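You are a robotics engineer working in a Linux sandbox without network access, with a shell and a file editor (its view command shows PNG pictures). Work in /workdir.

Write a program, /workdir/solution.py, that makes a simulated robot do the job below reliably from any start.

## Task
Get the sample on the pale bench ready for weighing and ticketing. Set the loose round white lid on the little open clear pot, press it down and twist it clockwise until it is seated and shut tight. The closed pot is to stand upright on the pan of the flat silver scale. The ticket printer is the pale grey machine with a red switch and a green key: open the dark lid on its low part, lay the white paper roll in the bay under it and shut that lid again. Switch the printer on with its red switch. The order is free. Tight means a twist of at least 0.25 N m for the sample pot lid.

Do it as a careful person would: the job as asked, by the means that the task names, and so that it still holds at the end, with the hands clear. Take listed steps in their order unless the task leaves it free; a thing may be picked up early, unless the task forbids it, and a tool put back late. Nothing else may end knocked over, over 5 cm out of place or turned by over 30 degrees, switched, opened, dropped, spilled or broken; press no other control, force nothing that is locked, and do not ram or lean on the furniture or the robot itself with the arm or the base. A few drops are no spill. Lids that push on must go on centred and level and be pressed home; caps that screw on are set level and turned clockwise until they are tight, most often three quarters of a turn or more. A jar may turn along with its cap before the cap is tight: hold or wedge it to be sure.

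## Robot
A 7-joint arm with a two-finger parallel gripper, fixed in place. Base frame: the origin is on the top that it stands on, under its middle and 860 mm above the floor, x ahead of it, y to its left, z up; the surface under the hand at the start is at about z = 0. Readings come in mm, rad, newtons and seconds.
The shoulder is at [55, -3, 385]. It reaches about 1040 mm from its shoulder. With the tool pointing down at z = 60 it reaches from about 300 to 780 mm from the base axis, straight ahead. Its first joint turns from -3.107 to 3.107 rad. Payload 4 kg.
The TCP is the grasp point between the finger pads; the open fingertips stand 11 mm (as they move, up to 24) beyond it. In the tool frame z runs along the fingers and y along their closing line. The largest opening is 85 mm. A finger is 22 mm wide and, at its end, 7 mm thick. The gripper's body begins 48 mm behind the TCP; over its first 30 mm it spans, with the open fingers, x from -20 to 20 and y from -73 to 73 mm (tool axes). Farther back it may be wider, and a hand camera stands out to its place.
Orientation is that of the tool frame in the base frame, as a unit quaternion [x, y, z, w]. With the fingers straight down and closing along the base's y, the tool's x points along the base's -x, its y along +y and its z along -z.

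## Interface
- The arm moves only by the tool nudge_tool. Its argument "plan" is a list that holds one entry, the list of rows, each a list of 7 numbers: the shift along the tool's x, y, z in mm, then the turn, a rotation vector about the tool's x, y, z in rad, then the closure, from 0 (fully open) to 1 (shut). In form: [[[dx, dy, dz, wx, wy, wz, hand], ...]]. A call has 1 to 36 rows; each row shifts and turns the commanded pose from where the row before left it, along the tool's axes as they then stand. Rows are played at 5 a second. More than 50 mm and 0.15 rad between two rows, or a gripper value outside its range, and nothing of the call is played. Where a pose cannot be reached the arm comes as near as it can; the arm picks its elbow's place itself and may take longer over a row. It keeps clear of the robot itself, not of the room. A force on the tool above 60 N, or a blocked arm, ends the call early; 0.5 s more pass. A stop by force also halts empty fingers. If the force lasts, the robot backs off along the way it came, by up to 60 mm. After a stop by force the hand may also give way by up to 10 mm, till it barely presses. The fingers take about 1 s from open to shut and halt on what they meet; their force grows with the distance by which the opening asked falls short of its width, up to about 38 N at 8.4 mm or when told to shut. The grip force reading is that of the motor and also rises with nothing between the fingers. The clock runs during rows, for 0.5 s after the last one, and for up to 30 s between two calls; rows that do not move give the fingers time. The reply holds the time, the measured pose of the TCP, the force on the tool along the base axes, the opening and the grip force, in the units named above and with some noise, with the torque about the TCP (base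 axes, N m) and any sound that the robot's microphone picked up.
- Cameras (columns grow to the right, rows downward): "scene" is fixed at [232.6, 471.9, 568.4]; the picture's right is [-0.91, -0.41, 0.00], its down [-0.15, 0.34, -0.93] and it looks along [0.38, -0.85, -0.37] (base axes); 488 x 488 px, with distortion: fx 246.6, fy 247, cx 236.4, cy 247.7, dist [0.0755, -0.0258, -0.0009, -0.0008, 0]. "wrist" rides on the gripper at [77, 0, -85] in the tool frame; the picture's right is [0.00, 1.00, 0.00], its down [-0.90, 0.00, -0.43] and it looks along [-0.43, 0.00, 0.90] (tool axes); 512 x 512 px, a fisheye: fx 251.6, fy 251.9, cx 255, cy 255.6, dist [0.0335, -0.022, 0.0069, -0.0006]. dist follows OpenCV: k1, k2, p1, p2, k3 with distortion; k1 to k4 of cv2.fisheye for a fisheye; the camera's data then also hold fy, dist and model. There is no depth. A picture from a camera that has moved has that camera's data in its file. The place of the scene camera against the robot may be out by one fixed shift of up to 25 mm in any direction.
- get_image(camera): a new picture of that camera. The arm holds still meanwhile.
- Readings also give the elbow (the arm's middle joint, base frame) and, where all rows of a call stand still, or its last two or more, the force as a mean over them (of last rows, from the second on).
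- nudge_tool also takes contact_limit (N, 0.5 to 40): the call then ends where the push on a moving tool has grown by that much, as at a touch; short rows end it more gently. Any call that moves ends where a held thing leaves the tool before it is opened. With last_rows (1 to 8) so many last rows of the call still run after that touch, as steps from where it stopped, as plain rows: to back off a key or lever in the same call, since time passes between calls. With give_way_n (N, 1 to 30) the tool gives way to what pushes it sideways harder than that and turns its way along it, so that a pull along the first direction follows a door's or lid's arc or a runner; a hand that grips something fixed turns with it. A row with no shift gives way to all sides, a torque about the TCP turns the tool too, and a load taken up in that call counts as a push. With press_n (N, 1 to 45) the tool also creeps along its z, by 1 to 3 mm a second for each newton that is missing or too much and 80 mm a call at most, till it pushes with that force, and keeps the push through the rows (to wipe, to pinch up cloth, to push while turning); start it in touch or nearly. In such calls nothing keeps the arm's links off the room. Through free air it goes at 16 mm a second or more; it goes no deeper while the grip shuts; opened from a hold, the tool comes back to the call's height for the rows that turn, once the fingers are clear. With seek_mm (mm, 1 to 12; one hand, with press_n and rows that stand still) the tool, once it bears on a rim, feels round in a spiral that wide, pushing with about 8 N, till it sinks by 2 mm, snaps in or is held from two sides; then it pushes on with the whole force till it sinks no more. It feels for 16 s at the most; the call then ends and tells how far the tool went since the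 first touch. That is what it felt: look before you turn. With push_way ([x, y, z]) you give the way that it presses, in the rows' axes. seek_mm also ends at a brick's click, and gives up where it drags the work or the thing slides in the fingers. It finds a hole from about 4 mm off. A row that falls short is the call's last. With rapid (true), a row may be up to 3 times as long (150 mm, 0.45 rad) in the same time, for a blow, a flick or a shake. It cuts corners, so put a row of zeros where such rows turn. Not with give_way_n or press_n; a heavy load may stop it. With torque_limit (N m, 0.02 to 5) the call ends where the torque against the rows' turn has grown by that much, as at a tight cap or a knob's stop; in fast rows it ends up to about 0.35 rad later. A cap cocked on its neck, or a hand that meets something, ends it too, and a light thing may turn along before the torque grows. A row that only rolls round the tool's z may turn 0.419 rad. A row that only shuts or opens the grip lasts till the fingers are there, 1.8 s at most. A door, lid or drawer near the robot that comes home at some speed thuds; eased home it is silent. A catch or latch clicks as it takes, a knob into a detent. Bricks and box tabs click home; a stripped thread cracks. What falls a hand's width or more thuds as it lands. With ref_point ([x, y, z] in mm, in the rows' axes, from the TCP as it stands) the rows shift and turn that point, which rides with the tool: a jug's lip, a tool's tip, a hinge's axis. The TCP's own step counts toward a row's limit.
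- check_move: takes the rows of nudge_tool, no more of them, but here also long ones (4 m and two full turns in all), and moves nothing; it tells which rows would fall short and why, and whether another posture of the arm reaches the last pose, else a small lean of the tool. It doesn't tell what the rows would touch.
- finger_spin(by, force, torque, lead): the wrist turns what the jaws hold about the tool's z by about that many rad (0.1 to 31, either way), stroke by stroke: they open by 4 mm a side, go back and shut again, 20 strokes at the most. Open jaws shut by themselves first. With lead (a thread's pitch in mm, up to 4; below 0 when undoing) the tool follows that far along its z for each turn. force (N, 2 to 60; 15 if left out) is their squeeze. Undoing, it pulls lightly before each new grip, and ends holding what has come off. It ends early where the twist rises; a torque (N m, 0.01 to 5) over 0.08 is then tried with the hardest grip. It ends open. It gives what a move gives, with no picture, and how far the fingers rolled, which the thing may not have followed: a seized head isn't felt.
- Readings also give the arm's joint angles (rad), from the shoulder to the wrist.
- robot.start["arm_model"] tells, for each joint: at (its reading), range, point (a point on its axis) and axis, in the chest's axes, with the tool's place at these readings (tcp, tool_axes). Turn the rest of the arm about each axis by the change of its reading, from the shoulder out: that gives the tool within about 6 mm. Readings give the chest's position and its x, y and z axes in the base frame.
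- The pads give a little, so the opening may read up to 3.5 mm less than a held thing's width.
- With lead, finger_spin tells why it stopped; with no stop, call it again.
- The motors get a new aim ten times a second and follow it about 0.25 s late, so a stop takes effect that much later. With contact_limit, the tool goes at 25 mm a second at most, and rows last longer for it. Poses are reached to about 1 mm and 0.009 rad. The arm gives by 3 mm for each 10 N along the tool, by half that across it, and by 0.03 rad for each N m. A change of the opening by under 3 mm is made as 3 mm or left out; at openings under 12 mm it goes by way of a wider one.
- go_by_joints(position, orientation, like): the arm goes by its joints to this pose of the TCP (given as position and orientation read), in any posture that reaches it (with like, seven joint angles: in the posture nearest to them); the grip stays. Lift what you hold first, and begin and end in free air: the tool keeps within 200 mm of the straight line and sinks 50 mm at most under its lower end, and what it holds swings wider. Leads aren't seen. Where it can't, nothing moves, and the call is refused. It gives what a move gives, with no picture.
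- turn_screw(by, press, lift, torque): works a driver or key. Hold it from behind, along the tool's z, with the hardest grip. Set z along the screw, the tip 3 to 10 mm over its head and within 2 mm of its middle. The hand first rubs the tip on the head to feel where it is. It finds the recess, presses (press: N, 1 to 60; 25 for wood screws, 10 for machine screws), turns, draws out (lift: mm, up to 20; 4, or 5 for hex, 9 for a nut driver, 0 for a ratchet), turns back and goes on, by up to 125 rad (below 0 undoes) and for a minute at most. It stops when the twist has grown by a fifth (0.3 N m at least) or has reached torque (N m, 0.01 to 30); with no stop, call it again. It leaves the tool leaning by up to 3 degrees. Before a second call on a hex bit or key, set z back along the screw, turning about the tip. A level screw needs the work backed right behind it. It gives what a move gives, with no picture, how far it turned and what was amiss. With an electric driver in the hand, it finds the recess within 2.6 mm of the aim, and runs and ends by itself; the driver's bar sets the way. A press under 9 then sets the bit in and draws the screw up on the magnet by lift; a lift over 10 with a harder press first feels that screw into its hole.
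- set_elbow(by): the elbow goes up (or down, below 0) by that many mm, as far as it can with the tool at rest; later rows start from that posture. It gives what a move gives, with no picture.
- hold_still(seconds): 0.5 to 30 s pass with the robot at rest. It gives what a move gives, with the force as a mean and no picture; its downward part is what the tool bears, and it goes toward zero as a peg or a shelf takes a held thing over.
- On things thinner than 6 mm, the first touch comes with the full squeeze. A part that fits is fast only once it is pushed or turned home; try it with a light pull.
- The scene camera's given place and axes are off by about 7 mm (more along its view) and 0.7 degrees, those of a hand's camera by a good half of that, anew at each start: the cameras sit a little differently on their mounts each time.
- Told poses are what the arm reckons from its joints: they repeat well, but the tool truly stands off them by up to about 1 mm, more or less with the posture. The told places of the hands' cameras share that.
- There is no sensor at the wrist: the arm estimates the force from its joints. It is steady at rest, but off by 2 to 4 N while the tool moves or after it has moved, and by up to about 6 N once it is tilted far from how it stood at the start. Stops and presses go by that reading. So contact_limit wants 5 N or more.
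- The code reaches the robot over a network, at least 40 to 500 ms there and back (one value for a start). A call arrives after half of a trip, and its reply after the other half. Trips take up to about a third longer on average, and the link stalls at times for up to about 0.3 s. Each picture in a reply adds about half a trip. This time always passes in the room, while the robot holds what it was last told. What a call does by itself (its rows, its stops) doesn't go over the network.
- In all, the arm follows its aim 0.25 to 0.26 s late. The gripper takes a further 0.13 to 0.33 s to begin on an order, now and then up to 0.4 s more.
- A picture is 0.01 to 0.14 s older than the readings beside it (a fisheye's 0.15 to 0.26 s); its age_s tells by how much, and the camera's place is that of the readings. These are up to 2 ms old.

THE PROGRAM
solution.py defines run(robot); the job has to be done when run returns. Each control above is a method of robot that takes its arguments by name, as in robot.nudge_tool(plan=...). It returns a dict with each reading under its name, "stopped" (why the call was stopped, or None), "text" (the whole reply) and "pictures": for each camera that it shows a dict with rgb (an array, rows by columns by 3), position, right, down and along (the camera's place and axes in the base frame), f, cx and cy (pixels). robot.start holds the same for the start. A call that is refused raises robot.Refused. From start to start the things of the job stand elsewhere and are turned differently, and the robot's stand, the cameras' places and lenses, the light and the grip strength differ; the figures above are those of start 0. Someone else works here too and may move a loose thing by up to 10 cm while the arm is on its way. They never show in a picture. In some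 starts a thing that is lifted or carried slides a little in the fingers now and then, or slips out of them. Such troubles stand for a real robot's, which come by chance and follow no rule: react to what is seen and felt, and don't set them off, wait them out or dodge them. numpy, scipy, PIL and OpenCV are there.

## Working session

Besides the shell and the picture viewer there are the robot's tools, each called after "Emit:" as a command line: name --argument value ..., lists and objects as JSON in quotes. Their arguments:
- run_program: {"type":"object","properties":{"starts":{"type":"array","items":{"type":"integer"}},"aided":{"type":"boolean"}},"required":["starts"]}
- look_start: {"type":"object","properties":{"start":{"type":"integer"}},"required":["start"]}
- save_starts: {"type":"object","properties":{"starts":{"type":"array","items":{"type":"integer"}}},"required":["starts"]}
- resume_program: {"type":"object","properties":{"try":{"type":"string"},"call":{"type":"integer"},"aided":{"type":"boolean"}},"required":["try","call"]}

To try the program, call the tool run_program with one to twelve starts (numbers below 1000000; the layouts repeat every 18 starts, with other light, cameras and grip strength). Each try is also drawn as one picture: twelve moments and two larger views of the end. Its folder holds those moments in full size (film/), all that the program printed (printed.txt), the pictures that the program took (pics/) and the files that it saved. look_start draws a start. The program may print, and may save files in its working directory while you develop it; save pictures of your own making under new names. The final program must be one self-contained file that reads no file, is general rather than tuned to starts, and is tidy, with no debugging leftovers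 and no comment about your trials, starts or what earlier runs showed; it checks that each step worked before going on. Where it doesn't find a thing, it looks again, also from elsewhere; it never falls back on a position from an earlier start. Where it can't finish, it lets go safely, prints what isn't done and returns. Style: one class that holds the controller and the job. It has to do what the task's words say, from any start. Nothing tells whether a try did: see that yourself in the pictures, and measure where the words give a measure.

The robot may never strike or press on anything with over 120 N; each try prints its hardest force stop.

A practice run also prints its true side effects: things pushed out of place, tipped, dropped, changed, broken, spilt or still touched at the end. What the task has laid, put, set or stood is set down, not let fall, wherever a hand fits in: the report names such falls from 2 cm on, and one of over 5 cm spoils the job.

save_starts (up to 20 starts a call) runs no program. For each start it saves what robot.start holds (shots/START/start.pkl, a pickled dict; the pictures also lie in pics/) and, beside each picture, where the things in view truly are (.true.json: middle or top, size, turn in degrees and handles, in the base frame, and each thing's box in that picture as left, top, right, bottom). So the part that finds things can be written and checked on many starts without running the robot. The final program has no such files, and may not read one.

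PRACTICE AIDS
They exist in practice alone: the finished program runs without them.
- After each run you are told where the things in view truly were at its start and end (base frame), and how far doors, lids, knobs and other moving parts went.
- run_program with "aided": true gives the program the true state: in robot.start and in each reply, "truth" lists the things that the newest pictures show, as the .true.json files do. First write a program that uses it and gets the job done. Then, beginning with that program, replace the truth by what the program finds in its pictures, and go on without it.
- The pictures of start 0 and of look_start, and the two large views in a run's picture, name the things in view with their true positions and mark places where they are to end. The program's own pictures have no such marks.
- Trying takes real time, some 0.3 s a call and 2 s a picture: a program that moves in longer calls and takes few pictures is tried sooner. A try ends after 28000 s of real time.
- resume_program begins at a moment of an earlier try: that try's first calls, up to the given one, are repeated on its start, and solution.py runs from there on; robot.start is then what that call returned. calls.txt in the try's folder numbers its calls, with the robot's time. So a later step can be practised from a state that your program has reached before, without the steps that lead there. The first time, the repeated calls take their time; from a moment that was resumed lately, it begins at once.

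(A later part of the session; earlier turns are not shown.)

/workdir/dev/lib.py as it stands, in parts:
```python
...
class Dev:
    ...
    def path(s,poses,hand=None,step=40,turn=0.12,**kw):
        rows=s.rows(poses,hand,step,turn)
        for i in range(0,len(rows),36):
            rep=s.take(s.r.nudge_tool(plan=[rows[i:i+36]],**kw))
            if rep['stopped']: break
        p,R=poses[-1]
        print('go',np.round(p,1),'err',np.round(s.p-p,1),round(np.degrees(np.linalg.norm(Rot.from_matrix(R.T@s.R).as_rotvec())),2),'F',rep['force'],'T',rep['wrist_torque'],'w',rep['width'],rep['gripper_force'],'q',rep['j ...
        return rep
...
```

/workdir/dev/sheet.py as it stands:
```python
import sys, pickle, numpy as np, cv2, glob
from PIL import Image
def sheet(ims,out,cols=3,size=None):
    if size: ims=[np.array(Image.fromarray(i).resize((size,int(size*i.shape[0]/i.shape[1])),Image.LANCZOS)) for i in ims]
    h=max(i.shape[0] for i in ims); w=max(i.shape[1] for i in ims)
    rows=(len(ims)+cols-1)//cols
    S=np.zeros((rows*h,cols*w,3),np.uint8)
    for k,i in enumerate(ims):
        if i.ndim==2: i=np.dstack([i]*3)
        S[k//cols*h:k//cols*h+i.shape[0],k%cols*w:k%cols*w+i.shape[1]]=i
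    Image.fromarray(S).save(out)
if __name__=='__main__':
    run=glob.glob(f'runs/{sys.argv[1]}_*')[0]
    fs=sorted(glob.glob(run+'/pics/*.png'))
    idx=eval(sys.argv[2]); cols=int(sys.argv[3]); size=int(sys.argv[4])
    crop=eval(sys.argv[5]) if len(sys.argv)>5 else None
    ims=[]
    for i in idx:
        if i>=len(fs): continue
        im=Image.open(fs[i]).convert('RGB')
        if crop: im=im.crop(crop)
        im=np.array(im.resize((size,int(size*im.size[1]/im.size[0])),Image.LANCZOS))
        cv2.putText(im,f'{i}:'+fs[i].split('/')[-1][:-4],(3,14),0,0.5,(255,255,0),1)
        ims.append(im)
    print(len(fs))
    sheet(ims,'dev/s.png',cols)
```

```bash
cd /workdir && cat > dev/t1.py <<'E'
import sys; sys.path.insert(0,'dev')
from lib import *
from sheet import sheet
S=pickle.load(open('runs/010_start6/shots.pkl','rb'))
print(len(S))
sheet([S[i]['rgb'] for i in (5,6,7)],'dev/s.png',3)
E
python3 dev/t1.py
```

```text
15
```

View /workdir/dev/s.png

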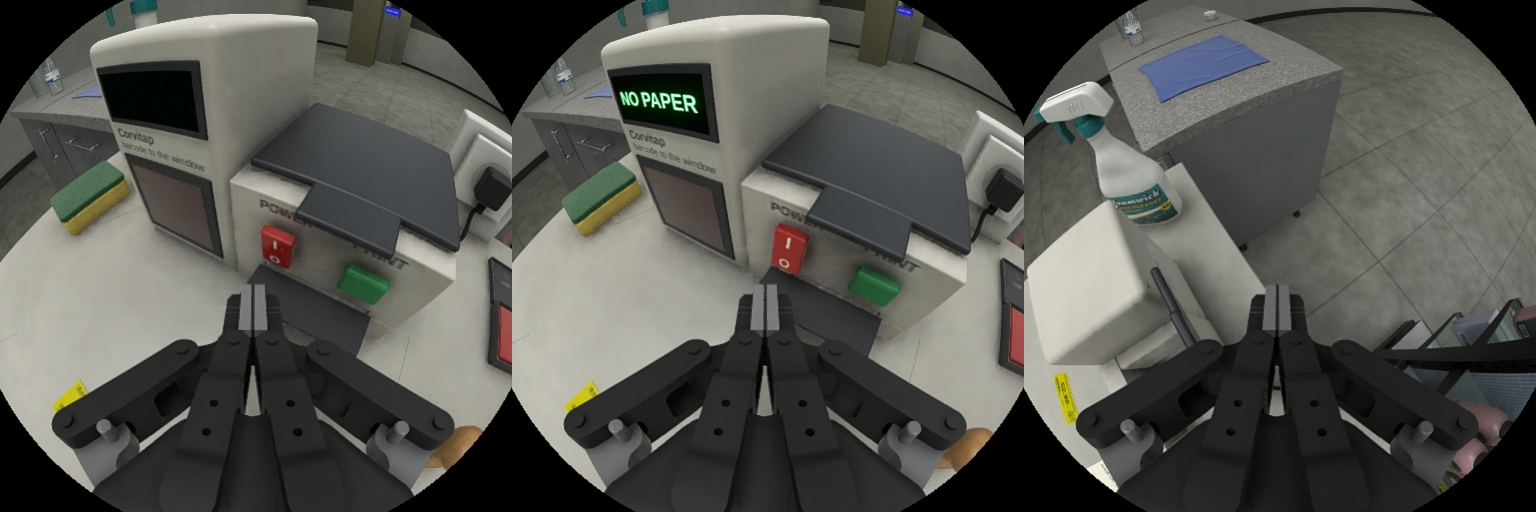

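```bash
mkdir -p /workdir/src && cd /workdir && cat > src/a_head.py <<'E'
"""Caps the sample pot, stands it on the scale, loads the ticket printer and switches it on.

Lengths are in mm and angles in rad. A pose is a pair (position, rotation matrix).
"""
import cv2
import numpy as np
from scipy import ndimage
from scipy.spatial.transform import Rotation

DEG = np.pi / 180
UP = np.array([0.0, 0.0, 1.0])
OPEN = 85.0

E
cat > src/b_math.py <<'E'

def unit(v):
    v = np.asarray(v, float)
    return v / (np.linalg.norm(v, axis=-1, keepdims=True) + 1e-12)


def wrap(angle, period=2 * np.pi):
    return (angle + period / 2) % period - period / 2


def turn(rotvec):
    return Rotation.from_rotvec(rotvec).as_matrix()


def heading(angle):
    return np.array([np.cos(angle), np.sin(angle), 0.0])


def direction(v):
    return np.arctan2(v[1], v[0])


def tool_axes(yaw, lean=(0.0, 0.0)):
    """Fingers down with the camera toward yaw, then swung so that they point off by the vector lean."""
    return turn([lean[1], -lean[0], 0.0]) @ turn(UP * yaw) @ np.diag([1.0, -1.0, -1.0])


def leaning(yaw, tilt):
    """Fingers tilted toward yaw, with the camera on the upper side."""
    return tool_axes(yaw, tilt * heading(yaw))


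def yaw_and_lean(axes):
    lean = unit(axes[:2, 2]) * np.arccos(np.clip(-axes[2, 2], -1, 1))
    return direction(turn([-lean[1], lean[0], 0.0]) @ axes[:, 0]), lean


def tip_length(width):
    """How far the fingertips stand beyond the TCP at this opening."""
    return np.sqrt(57.5 ** 2 - (width / 2 - 5.5) ** 2) - 33.0

E
cat > src/c_motion.py <<'E'

class Job:
    def __init__(self, robot):
        self.robot = robot
        self.reading = robot.start
        model = robot.start["arm_model"]
        joints = np.array(model["point"]) + robot.start["chest position"]
        self.shoulder = np.array([joints[0, 0], joints[0, 1], joints[1, 2]])
        self.upper_arm = np.linalg.norm(joints[3] - joints[1])
        self.forearm = np.linalg.norm(joints[5] - joints[3])
        self.hand_length = np.linalg.norm(np.array(model["tcp"]) - model["point"][5])
        self.reach = (270.0, self.upper_arm + self.forearm - 10.0)
        self.opening = OPEN
        self.aim = None
        self.heard = ""
        self.take(robot.start)
        self.mount = np.zeros(6)

    # ------------------------------------------------------------------ moving

    def take(self, reply):
        self.reading = reply
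        self.position = np.array(reply["position"], float)
        self.axes = Rotation.from_quat(reply["orientation"]).as_matrix()
        self.width = reply["width"]
        self.heard += str(reply.get("heard") or "")
        return reply

    def wrist(self, position, axes):
        """The wrist's centre, from the shoulder."""
        return position - self.hand_length * axes[:, 2] - self.shoulder

    def bearing(self, position):
        return direction(position[:2] - self.shoulder[:2])

    def reachable(self, position, axes, margin=0.0):
        wrist = self.wrist(position, axes)
        twist = wrap(yaw_and_lean(axes)[0] - direction(wrist))
        return (self.reach[0] + margin <= np.linalg.norm(wrist) <= self.reach[1] - margin
                and np.hypot(*wrist[:2]) > 150 and abs(twist) < 2.65)

    def into_reach(self, position, axes):
        """The nearest position at this height that the wrist can serve."""
        wrist = self.wrist(position, axes)
        near, far = np.sqrt(np.maximum(np.square(self.reach) - wrist[2] ** 2, 150.0 ** 2))
        out = np.hypot(*wrist[:2])
        return position + heading(direction(wrist)) * (np.clip(out, near, far) - out)

    def play(self, rows, **limits):
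        """Plays rows of shifts and turns at the present opening; returns why they stopped, if they did."""
        rows = [[*map(float, row), float(1 - self.opening / OPEN)] for row in rows]
        for first in range(0, len(rows), 36):
            reply = self.take(self.robot.nudge_tool(plan=[rows[first:first + 36]], **limits))
            if reply["stopped"]:
                break
        if reply["stopped"] or "press_n" in limits:
            self.aim = None
        return reply["stopped"]

    def follow(self, poses, step=35.0, **limits):
        """Moves in straight lines through the poses; returns why it stopped, if it did."""
        position, axes = self.aim or (self.position, self.axes)
        rows = []
        for goal, goal_axes in poses:
            spin = Rotation.from_matrix(axes.T @ goal_axes).as_rotvec()
            count = max(1, int(np.ceil(max(np.linalg.norm(goal - position) / step, np.linalg.norm(spin) / 0.14))))
            for i in range(count):
                rows.append([*(axes @ turn(spin * i / count)).T @ (goal - position) / count, *spin / count])
            position, axes = goal, goal_axes
        self.aim = (position, axes)
        return self.play(rows, **limits)

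    def off_aim(self, position, axes):
        """The distance from a pose, with a turn counted at 150 mm from its axis."""
        spin = Rotation.from_matrix(self.axes.T @ axes).magnitude()
        return max(np.linalg.norm(self.position - position), 150 * spin)

    def move(self, position, axes=None, step=35.0, within=2.0):
        """A straight move through free air, corrected by the readings."""
        axes = (self.aim or (None, self.axes))[1] if axes is None else axes
        for _ in range(3):
            stopped = self.follow([(position, axes)], step)
            if not stopped and self.off_aim(position, axes) < within:
                break
            self.aim = None
        return self.off_aim(position, axes) < 4.0

    def swing(self, position, axes, step=45.0):
        """Moves round the robot to a pose, turning the wrist the way that avoids its stop."""
        def polar(p, r, twist_now):
            yaw, lean = yaw_and_lean(r)
            wrist_bearing = direction(self.wrist(p, r)) + twist_now
            offset = p - self.shoulder
            return np.array([direction(offset), np.hypot(*offset[:2]), p[2], wrist_bearing + wrap(yaw - wrist_bearing), *lean])

        start = polar(*(self.aim or (self.position, self.axes)), self.reading["joint angles"][6])
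        end = polar(position, axes, 0.0)
        change = np.abs(end - start)
        count = int(max(np.hypot(change[0] * max(start[1], end[1]), np.hypot(*change[1:3])) / step,
                        np.linalg.norm(change[3:]) / 0.13)) + 1
        poses = []
        for s in np.linspace(start, end, count + 1)[1:-1]:
            between = tool_axes(s[3], s[4:])
            point = self.shoulder * [1, 1, 0] + s[1] * heading(s[0]) + s[2] * UP
            poses.append((self.into_reach(point, between), between))
        return self.follow(poses + [(position, axes)], step=48.0)

    def raise_elbow(self):
        """Lifts the elbow if it has drifted aside, which keeps it off the room and the wrist off its stops."""
        line = unit(self.wrist(self.position, self.axes))
        elbow = np.array(self.reading["elbow"]) - self.shoulder
        elbow -= line * (elbow @ line)
        if np.linalg.norm(elbow) > 60 and unit(elbow) @ unit(UP - line * line[2]) < np.cos(35 * DEG):
            self.take(self.robot.set_elbow(by=400))
            self.aim = None

    def travel(self, position, axes, height=300.0):
        """Goes to a pose by way of a clear height."""
        if self.position[2] < height - 5:
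            self.move(self.into_reach(self.position + UP * (height - self.position[2]), self.axes))
        above = self.into_reach(position + UP * max(0.0, height - position[2]), axes)
        self.swing(above, axes)
        self.raise_elbow()
        return self.move(position, axes)

    def grip(self, opening):
        self.opening = opening
        self.play([[0.0] * 6] * 4)
        return self.width

    def touch(self, position, force=6.0, step=2.5):
        """Moves slowly toward a position; true if something was met on the way."""
        axes = (self.aim or (None, self.axes))[1]
        return bool(self.follow([(position, axes)], step, contact_limit=force))

    def picture(self, camera="wrist"):
        return self.take(self.robot.get_image(camera=camera))["pictures"][camera]
E
cat > dev/devjob.py <<'E'

import pickle
class DevJob(Job):
    def __init__(s,robot):
        s.truth={}; s.shots=[]; s.tag=None
        Job.__init__(s,robot)
    def take(s,rep):
        for x in rep.get('truth') or []: s.truth[x['name']]=x
        return Job.take(s,rep)
    def picture(s,camera='wrist'):
        pic=Job.picture(s,camera)
        d={k:v for k,v in pic.items() if k in('rgb','position','right','down','along','f','fy','cx','cy','dist','model')}
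        d.update(p=s.position,R=s.axes,name=s.tag,truth=dict(s.truth),width=s.width); s.shots.append(d)
        return pic
    def shot(s,tag): s.tag=tag; return s.picture()
    def save(s): pickle.dump(s.shots,open('shots.pkl','wb'))
    def true_printer(s):
        t=s.truth['ticket roll lid']; u=unit(t['axis']); a=direction(u); a=np.round(a/(np.pi/4))*np.pi/4 if abs(wrap(a,np.pi/4))<0.01 else a
        o=np.array(t['pivot'])-60*heading(a); o[2]=0
        return o,a
E
cat > dev/e1.py <<'E'
def run(robot):
    j=DevJob(robot); rng=np.random.default_rng(int(abs(j.position[0])))
    def go(p,R,h,tag):
        if not j.reachable(p,R): return False
        ok=j.travel(p,R,h)
        if not ok: print('short',tag,np.round(j.position-p),j.reading['joint angles'])
        j.shot(tag); return True
    for az in sorted((-45,0,45),key=lambda a:abs(a*DEG-j.bearing(j.position)-0.01)):
        az*=DEG; R=leaning(az,20*DEG); p=j.shoulder*[1,1,0]+450*heading(az)+UP*400
        go(p,R,380,'survey')
    T=j.truth
    def around(name,z,n,h):
        c=np.array(T[name]['centre'],float); c[2]=z; k=0
        for i in range(200):
            b=j.bearing(c); yaw=b+rng.uniform(-2.3,2.3); lean=rng.normal(0,0.25,2)*(i>0)+heading(b)[:2]*max(0,(np.hypot(*c[:2])-650)/450)
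            R=tool_axes(yaw,lean); p=c-R@np.array([rng.uniform(-10,90),rng.uniform(-30,30),rng.uniform(90,170)])
            if p[2]>h and np.hypot(*p[:2])>290 and go(p,R,h,name): k+=1
            if k==n: break
    if 'sample pot lid' not in T: print('no lid truth'); 
    else: around('sample pot lid',12,9,110)
    c=np.array(T['sample pot']['centre'],float); c[2]=40
    for dy in (-1.3,1.3):
        R=tool_axes(j.bearing(c)+dy)
        go(c+UP*70,R,130,'pot over'); go(c+UP*70-77*R[:,0],R,110,'pot top')
    around('ticket roll',26,2,130)
    c=np.array(T['check scale pan']['top'],float); R=tool_axes(j.bearing(c)); go(c+UP*200,R,220,'scale')
    o,a=j.true_printer(); F=turn(UP*a)
    for off,tilt,dist in ((45,40,170),(20,45,130),(60,55,150)):
        R=leaning(a+(off-90)*DEG,tilt*DEG); c=o+F@[0,100,110]
        go(c-R@[0,0,dist],R,280,'printer')
    j.save()
E
cat > dev/mk.sh <<'E'
cd /workdir; cat src/[a-y]_*.py dev/devjob.py ${1:-dev/e1.py} > solution.py
E
sh dev/mk.sh; python3 -c "import solution"
cat > dev/rep.py <<'E'
import sys,glob
for r in sorted(glob.glob('runs/*')):
    n=int(r.split('/')[1][:3])
    if int(sys.argv[1])<=n<=int(sys.argv[2] if len(sys.argv)>2 else 999):
        print('==',r); print(open(r+'/printed.txt').read()[-int(sys.argv[3]) if len(sys.argv)>3 else 0:])
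E
```

```text
(no output)
```

Emit:
run_program --starts '[9,10,12]' --aided true

```text
start 9: the program crashed; ended at 6 s after 3 calls; force stops 0; side effects: none; picture: runs/011_start9/film.png
truly, at the start (base frame, mm): sample pot middle [168.0, -250.0, 20.0], turned 99.0 degrees; check scale pan top [72.0, -508.0, 18.0], turned 135.0 degrees; ticket roll lid middle [172.0, -863.0, 110.0], turned to -0.0 degrees (shut 0.0, open 105.0); ticket roll middle [625.0, -576.0, 26.0], turned 15.0 degrees; ticket station power switch middle [247.0, -832.0, 72.0], turned to -8.0 degrees (shut -8.0, open 8.0)
truly, at the end (base frame, mm): sample pot middle [168.0, -250.0, 20.0], turned 99.0 degrees; check scale pan top [72.0, -508.0, 18.0], turned 135.0 degrees; ticket roll lid middle [172.0, -863.0, 110.0], turned to -0.0 degrees (shut 0.0, open 105.0); ticket roll middle [625.0, -576.0, 26.0], turned 15.0 degrees; ticket station power switch middle [247.0, -832.0, 72.0], turned to -8.0 degrees (shut -8.0, open 8.0); sample pot lid middle [339.0, -467.0, 6.0], turned 135.0 degrees
truly, parts that move: ticket roll lid turns from 0 (shut) to 105 (open) degrees: -0 at the start, -0 to -0 on the way, -0 at the end; ticket station power switch turns from -8 (shut) to 8 (open) degrees: -8 at the start, -8 to -8 on the way, -8 at the end
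Traceback (most recent call last):
  File "solution.py", line 221, in run
    go(p,R,380,'survey')
    ~~^^^^^^^^^^^^^^^^^^
  File "solution.py", line 218, in go
    j.shot(tag); return True
    ~~~~~~^^^^^
  File "solution.py", line 206, in shot
    def shot(s,tag): s.tag=tag; return s.picture()
                                       ~~~~~~~~~^^
  File "solution.py", line 202, in picture
    pic=Job.picture(s,camera)
  File "solution.py", line 191, in picture
    return self.take(self.robot.get_image(camera=camera))["pictures"][camera]
           ~~~~~~~~~^^^^^^^^^^^^^^^^^^^^^^^^^^^^^^^^^^^^^
  File "solution.py", line 200, in take
    return Job.take(s,rep)
           ~~~~~~~~^^^^^^^
  File "solution.py", line 77, in take
    self.position = np.array(reply["position"], float)
                             ~~~~~^^^^^^^^^^^^
KeyError: 'position'

start 10: the program crashed; ended at 6 s after 3 calls; force stops 0; side effects: none; picture: runs/011_start10/film.png
truly, at the start (base frame, mm): sample pot middle [182.0, 226.0, 20.0], turned 132.0 degrees; check scale pan top [437.0, 72.0, 18.0], turned -135.0 degrees; ticket roll lid middle [792.0, 172.0, 110.0], turned to -0.0 degrees (shut 0.0, open 105.0); ticket roll middle [432.0, 612.0, 26.0], turned -153.0 degrees; ticket station power switch middle [762.0, 247.0, 72.0], turned to -8.0 degrees (shut -8.0, open 8.0); sample pot lid middle [396.0, 339.0, 6.0], turned -135.0 degrees; return slip card middle [534.0, 286.0, 0.0], turned -131.0 degrees; rubber stamp middle [601.0, 177.0, 39.0], turned -125.0 degrees; check scale tare button middle [325.0, 107.0, 19.0], slid to -0.0 (shut 0.0, open 2.0); check scale middle [424.0, 85.0, 9.0], turned -135.0 degrees; green print key middle [723.0, 207.0, 73.0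], slid to -0.0 (shut 0.0, open 4.0)
truly, at the end (base frame, mm): sample pot middle [182.0, 226.0, 20.0], turned 132.0 degrees; check scale pan top [437.0, 72.0, 18.0], turned -135.0 degrees; ticket roll lid middle [792.0, 172.0, 110.0], turned to -0.0 degrees (shut 0.0, open 105.0); ticket roll middle [432.0, 612.0, 26.0], turned -153.0 degrees; ticket station power switch middle [762.0, 247.0, 72.0], turned to -8.0 degrees (shut -8.0, open 8.0); sample pot lid middle [396.0, 339.0, 6.0], turned -135.0 degrees; return slip card middle [534.0, 286.0, 0.0], turned -131.0 degrees; check scale tare button middle [325.0, 107.0, 19.0], slid to -0.0 (shut 0.0, open 2.0)
truly, parts that move: ticket roll lid turns from 0 (shut) to 105 (open) degrees: -0 at the start, -0 to -0 on the way, -0 at the end; ticket station power switch turns from -8 (shut) to 8 (open) degrees: -8 at the start, -8 to -8 on the way, -8 at the end; check scale tare button slides from 0 (shut) to 2 (open) mm: -0 at the start, -0 to -0 on the way, -0 at the end; green print key slides from 0 (shut) to 4 (open) mm: -0 at the start, -0 to -0 on the way, -0 at the end
Traceback (most recent call last):
  File "solution.py", line 221, in run
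    go(p,R,380,'survey')
    ~~^^^^^^^^^^^^^^^^^^
  File "solution.py", line 218, in go
    j.shot(tag); return True
    ~~~~~~^^^^^
  File "solution.py", line 206, in shot
    def shot(s,tag): s.tag=tag; return s.picture()
                                       ~~~~~~~~~^^
  File "solution.py", line 202, in picture
    pic=Job.picture(s,camera)
  File "solution.py", line 191, in picture
    return self.take(self.robot.get_image(camera=camera))["pictures"][camera]
           ~~~~~~~~~^^^^^^^^^^^^^^^^^^^^^^^^^^^^^^^^^^^^^
  File "solution.py", line 200, in take
    return Job.take(s,rep)
           ~~~~~~~~^^^^^^^
  File "solution.py", line 77, in take
    self.position = np.array(reply["position"], float)
                             ~~~~~^^^^^^^^^^^^
KeyError: 'position'

start 12: the program crashed; ended at 7 s after 3 calls; force stops 0; side effects: none; picture: runs/011_start12/film.png
truly, at the start (base frame, mm): sample pot middle [694.0, -13.0, 20.0], turned 120.0 degrees; check scale pan top [540.0, 258.0, 18.0], turned 0.0 degrees; ticket roll lid middle [219.0, 439.0, 110.0], turned to -0.0 degrees (shut 0.0, open 105.0); ticket roll middle [322.0, -61.0, 26.0], turned 171.0 degrees; ticket station power switch middle [187.0, 364.0, 72.0], turned to -8.0 degrees (shut -8.0, open 8.0)
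truly, at the end (base frame, mm): sample pot middle [694.0, -13.0, 20.0], turned 120.0 degrees; check scale pan top [540.0, 258.0, 18.0], turned 0.0 degrees; ticket roll lid middle [219.0, 439.0, 110.0], turned to -0.0 degrees (shut 0.0, open 105.0); ticket roll middle [322.0, -61.0, 26.0], turned 171.0 degrees; sample pot lid middle [380.0, 40.0, 6.0], turned 0.0 degrees; check scale tare button middle [595.0, 154.0, 19.0], slid to -0.0 (shut 0.0, open 2.0)
truly, parts that move: ticket roll lid turns from 0 (shut) to 105 (open) degrees: -0 at the start, -0 to -0 on the way, -0 at the end; ticket station power switch turns from -8 (shut) to 8 (open) degrees: -8 at the start, -8 to -8 on the way, -8 at the end; check scale tare button slides from 0 (shut) to 2 (open) mm: -0 at the start, -0 to -0 on the way, -0 at the end
Traceback (most recent call last):
  File "solution.py", line 221, in run
    go(p,R,380,'survey')
    ~~^^^^^^^^^^^^^^^^^^
  File "solution.py", line 218, in go
    j.shot(tag); return True
    ~~~~~~^^^^^
  File "solution.py", line 206, in shot
    def shot(s,tag): s.tag=tag; return s.picture()
                                       ~~~~~~~~~^^
  File "solution.py", line 202, in picture
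    pic=Job.picture(s,camera)
  File "solution.py", line 191, in picture
    return self.take(self.robot.get_image(camera=camera))["pictures"][camera]
           ~~~~~~~~~^^^^^^^^^^^^^^^^^^^^^^^^^^^^^^^^^^^^^
  File "solution.py", line 200, in take
    return Job.take(s,rep)
           ~~~~~~~~^^^^^^^
  File "solution.py", line 77, in take
    self.position = np.array(reply["position"], float)
                             ~~~~~^^^^^^^^^^^^
KeyError: 'position'
```

```bash
cd /workdir; ls; ls src dev runs; cat src/a_head.py src/b_math.py src/c_motion.py; cat dev/devjob.py dev/mk.sh dev/e1.py
```

```text
dev
pics
runs
shots
solution.py
src
start0
dev:
devjob.py
e1.py
lib.py
m_scene0.png
m_scene1.png
m_scene2.png
m_wrist0.png
m_wrist1.png
m_wrist2.png
mk.sh
mont.py
rep.py
s.png
sheet.py
summ.py
t1.py

runs:
002_start6
003_start12
004_start6
005_start12
006_start6
007_start6
008_start6
009_start6
010_start6
011_start10
011_start12
011_start9

src:
a_head.py
b_math.py
c_motion.py
"""Caps the sample pot, stands it on the scale, loads the ticket printer and switches it on.

Lengths are in mm and angles in rad. A pose is a pair (position, rotation matrix).
"""
import cv2
import numpy as np
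from scipy import ndimage
from scipy.spatial.transform import Rotation

DEG = np.pi / 180
UP = np.array([0.0, 0.0, 1.0])
OPEN = 85.0


def unit(v):
    v = np.asarray(v, float)
    return v / (np.linalg.norm(v, axis=-1, keepdims=True) + 1e-12)


def wrap(angle, period=2 * np.pi):
    return (angle + period / 2) % period - period / 2


def turn(rotvec):
    return Rotation.from_rotvec(rotvec).as_matrix()


def heading(angle):
    return np.array([np.cos(angle), np.sin(angle), 0.0])


def direction(v):
    return np.arctan2(v[1], v[0])


def tool_axes(yaw, lean=(0.0, 0.0)):
    """Fingers down with the camera toward yaw, then swung so that they point off by the vector lean."""
    return turn([lean[1], -lean[0], 0.0]) @ turn(UP * yaw) @ np.diag([1.0, -1.0, -1.0])


def leaning(yaw, tilt):
    """Fingers tilted toward yaw, with the camera on the upper side."""
    return tool_axes(yaw, tilt * heading(yaw))


def yaw_and_lean(axes):
    lean = unit(axes[:2, 2]) * np.arccos(np.clip(-axes[2, 2], -1, 1))
    return direction(turn([-lean[1], lean[0], 0.0]) @ axes[:, 0]), lean


def tip_length(width):
    """How far the fingertips stand beyond the TCP at this opening."""
    return np.sqrt(57.5 ** 2 - (width / 2 - 5.5) ** 2) - 33.0


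class Job:
    def __init__(self, robot):
        self.robot = robot
        self.reading = robot.start
        model = robot.start["arm_model"]
        joints = np.array(model["point"]) + robot.start["chest position"]
        self.shoulder = np.array([joints[0, 0], joints[0, 1], joints[1, 2]])
        self.upper_arm = np.linalg.norm(joints[3] - joints[1])
        self.forearm = np.linalg.norm(joints[5] - joints[3])
        self.hand_length = np.linalg.norm(np.array(model["tcp"]) - model["point"][5])
        self.reach = (270.0, self.upper_arm + self.forearm - 10.0)
        self.opening = OPEN
        self.aim = None
        self.heard = ""
        self.take(robot.start)
        self.mount = np.zeros(6)

    # ------------------------------------------------------------------ moving

    def take(self, reply):
        self.reading = reply
        self.position = np.array(reply["position"], float)
        self.axes = Rotation.from_quat(reply["orientation"]).as_matrix()
        self.width = reply["width"]
        self.heard += str(reply.get("heard") or "")
        return reply

    def wrist(self, position, axes):
        """The wrist's centre, from the shoulder."""
        return position - self.hand_length * axes[:, 2] - self.shoulder

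    def bearing(self, position):
        return direction(position[:2] - self.shoulder[:2])

    def reachable(self, position, axes, margin=0.0):
        wrist = self.wrist(position, axes)
        twist = wrap(yaw_and_lean(axes)[0] - direction(wrist))
        return (self.reach[0] + margin <= np.linalg.norm(wrist) <= self.reach[1] - margin
                and np.hypot(*wrist[:2]) > 150 and abs(twist) < 2.65)

    def into_reach(self, position, axes):
        """The nearest position at this height that the wrist can serve."""
        wrist = self.wrist(position, axes)
        near, far = np.sqrt(np.maximum(np.square(self.reach) - wrist[2] ** 2, 150.0 ** 2))
        out = np.hypot(*wrist[:2])
        return position + heading(direction(wrist)) * (np.clip(out, near, far) - out)

    def play(self, rows, **limits):
        """Plays rows of shifts and turns at the present opening; returns why they stopped, if they did."""
        rows = [[*map(float, row), float(1 - self.opening / OPEN)] for row in rows]
        for first in range(0, len(rows), 36):
            reply = self.take(self.robot.nudge_tool(plan=[rows[first:first + 36]], **limits))
            if reply["stopped"]:
                break
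        if reply["stopped"] or "press_n" in limits:
            self.aim = None
        return reply["stopped"]

    def follow(self, poses, step=35.0, **limits):
        """Moves in straight lines through the poses; returns why it stopped, if it did."""
        position, axes = self.aim or (self.position, self.axes)
        rows = []
        for goal, goal_axes in poses:
            spin = Rotation.from_matrix(axes.T @ goal_axes).as_rotvec()
            count = max(1, int(np.ceil(max(np.linalg.norm(goal - position) / step, np.linalg.norm(spin) / 0.14))))
            for i in range(count):
                rows.append([*(axes @ turn(spin * i / count)).T @ (goal - position) / count, *spin / count])
            position, axes = goal, goal_axes
        self.aim = (position, axes)
        return self.play(rows, **limits)

    def off_aim(self, position, axes):
        """The distance from a pose, with a turn counted at 150 mm from its axis."""
        spin = Rotation.from_matrix(self.axes.T @ axes).magnitude()
        return max(np.linalg.norm(self.position - position), 150 * spin)

    def move(self, position, axes=None, step=35.0, within=2.0):
        """A straight move through free air, corrected by the readings."""
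        axes = (self.aim or (None, self.axes))[1] if axes is None else axes
        for _ in range(3):
            stopped = self.follow([(position, axes)], step)
            if not stopped and self.off_aim(position, axes) < within:
                break
            self.aim = None
        return self.off_aim(position, axes) < 4.0

    def swing(self, position, axes, step=45.0):
        """Moves round the robot to a pose, turning the wrist the way that avoids its stop."""
        def polar(p, r, twist_now):
            yaw, lean = yaw_and_lean(r)
            wrist_bearing = direction(self.wrist(p, r)) + twist_now
            offset = p - self.shoulder
            return np.array([direction(offset), np.hypot(*offset[:2]), p[2], wrist_bearing + wrap(yaw - wrist_bearing), *lean])

        start = polar(*(self.aim or (self.position, self.axes)), self.reading["joint angles"][6])
        end = polar(position, axes, 0.0)
        change = np.abs(end - start)
        count = int(max(np.hypot(change[0] * max(start[1], end[1]), np.hypot(*change[1:3])) / step,
                        np.linalg.norm(change[3:]) / 0.13)) + 1
        poses = []
        for s in np.linspace(start, end, count + 1)[1:-1]:
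            between = tool_axes(s[3], s[4:])
            point = self.shoulder * [1, 1, 0] + s[1] * heading(s[0]) + s[2] * UP
            poses.append((self.into_reach(point, between), between))
        return self.follow(poses + [(position, axes)], step=48.0)

    def raise_elbow(self):
        """Lifts the elbow if it has drifted aside, which keeps it off the room and the wrist off its stops."""
        line = unit(self.wrist(self.position, self.axes))
        elbow = np.array(self.reading["elbow"]) - self.shoulder
        elbow -= line * (elbow @ line)
        if np.linalg.norm(elbow) > 60 and unit(elbow) @ unit(UP - line * line[2]) < np.cos(35 * DEG):
            self.take(self.robot.set_elbow(by=400))
            self.aim = None

    def travel(self, position, axes, height=300.0):
        """Goes to a pose by way of a clear height."""
        if self.position[2] < height - 5:
            self.move(self.into_reach(self.position + UP * (height - self.position[2]), self.axes))
        above = self.into_reach(position + UP * max(0.0, height - position[2]), axes)
        self.swing(above, axes)
        self.raise_elbow()
        return self.move(position, axes)

    def grip(self, opening):
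        self.opening = opening
        self.play([[0.0] * 6] * 4)
        return self.width

    def touch(self, position, force=6.0, step=2.5):
        """Moves slowly toward a position; true if something was met on the way."""
        axes = (self.aim or (None, self.axes))[1]
        return bool(self.follow([(position, axes)], step, contact_limit=force))

    def picture(self, camera="wrist"):
        return self.take(self.robot.get_image(camera=camera))["pictures"][camera]

import pickle
class DevJob(Job):
    def __init__(s,robot):
        s.truth={}; s.shots=[]; s.tag=None
        Job.__init__(s,robot)
    def take(s,rep):
        for x in rep.get('truth') or []: s.truth[x['name']]=x
        return Job.take(s,rep)
    def picture(s,camera='wrist'):
        pic=Job.picture(s,camera)
        d={k:v for k,v in pic.items() if k in('rgb','position','right','down','along','f','fy','cx','cy','dist','model')}
        d.update(p=s.position,R=s.axes,name=s.tag,truth=dict(s.truth),width=s.width); s.shots.append(d)
        return pic
    def shot(s,tag): s.tag=tag; return s.picture()
    def save(s): pickle.dump(s.shots,open('shots.pkl','wb'))
    def true_printer(s):
        t=s.truth['ticket roll lid']; u=unit(t['axis']); a=direction(u); a=np.round(a/(np.pi/4))*np.pi/4 if abs(wrap(a,np.pi/4))<0.01 else a
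        o=np.array(t['pivot'])-60*heading(a); o[2]=0
        return o,a
cd /workdir; cat src/[a-y]_*.py dev/devjob.py ${1:-dev/e1.py} > solution.py
def run(robot):
    j=DevJob(robot); rng=np.random.default_rng(int(abs(j.position[0])))
    def go(p,R,h,tag):
        if not j.reachable(p,R): return False
        ok=j.travel(p,R,h)
        if not ok: print('short',tag,np.round(j.position-p),j.reading['joint angles'])
        j.shot(tag); return True
    for az in sorted((-45,0,45),key=lambda a:abs(a*DEG-j.bearing(j.position)-0.01)):
        az*=DEG; R=leaning(az,20*DEG); p=j.shoulder*[1,1,0]+450*heading(az)+UP*400
        go(p,R,380,'survey')
    T=j.truth
    def around(name,z,n,h):
        c=np.array(T[name]['centre'],float); c[2]=z; k=0
        for i in range(200):
            b=j.bearing(c); yaw=b+rng.uniform(-2.3,2.3); lean=rng.normal(0,0.25,2)*(i>0)+heading(b)[:2]*max(0,(np.hypot(*c[:2])-650)/450)
            R=tool_axes(yaw,lean); p=c-R@np.array([rng.uniform(-10,90),rng.uniform(-30,30),rng.uniform(90,170)])
            if p[2]>h and np.hypot(*p[:2])>290 and go(p,R,h,name): k+=1
            if k==n: break
    if 'sample pot lid' not in T: print('no lid truth'); 
    else: around('sample pot lid',12,9,110)
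    c=np.array(T['sample pot']['centre'],float); c[2]=40
    for dy in (-1.3,1.3):
        R=tool_axes(j.bearing(c)+dy)
        go(c+UP*70,R,130,'pot over'); go(c+UP*70-77*R[:,0],R,110,'pot top')
    around('ticket roll',26,2,130)
    c=np.array(T['check scale pan']['top'],float); R=tool_axes(j.bearing(c)); go(c+UP*200,R,220,'scale')
    o,a=j.true_printer(); F=turn(UP*a)
    for off,tilt,dist in ((45,40,170),(20,45,130),(60,55,150)):
        R=leaning(a+(off-90)*DEG,tilt*DEG); c=o+F@[0,100,110]
        go(c-R@[0,0,dist],R,280,'printer')
    j.save()
```

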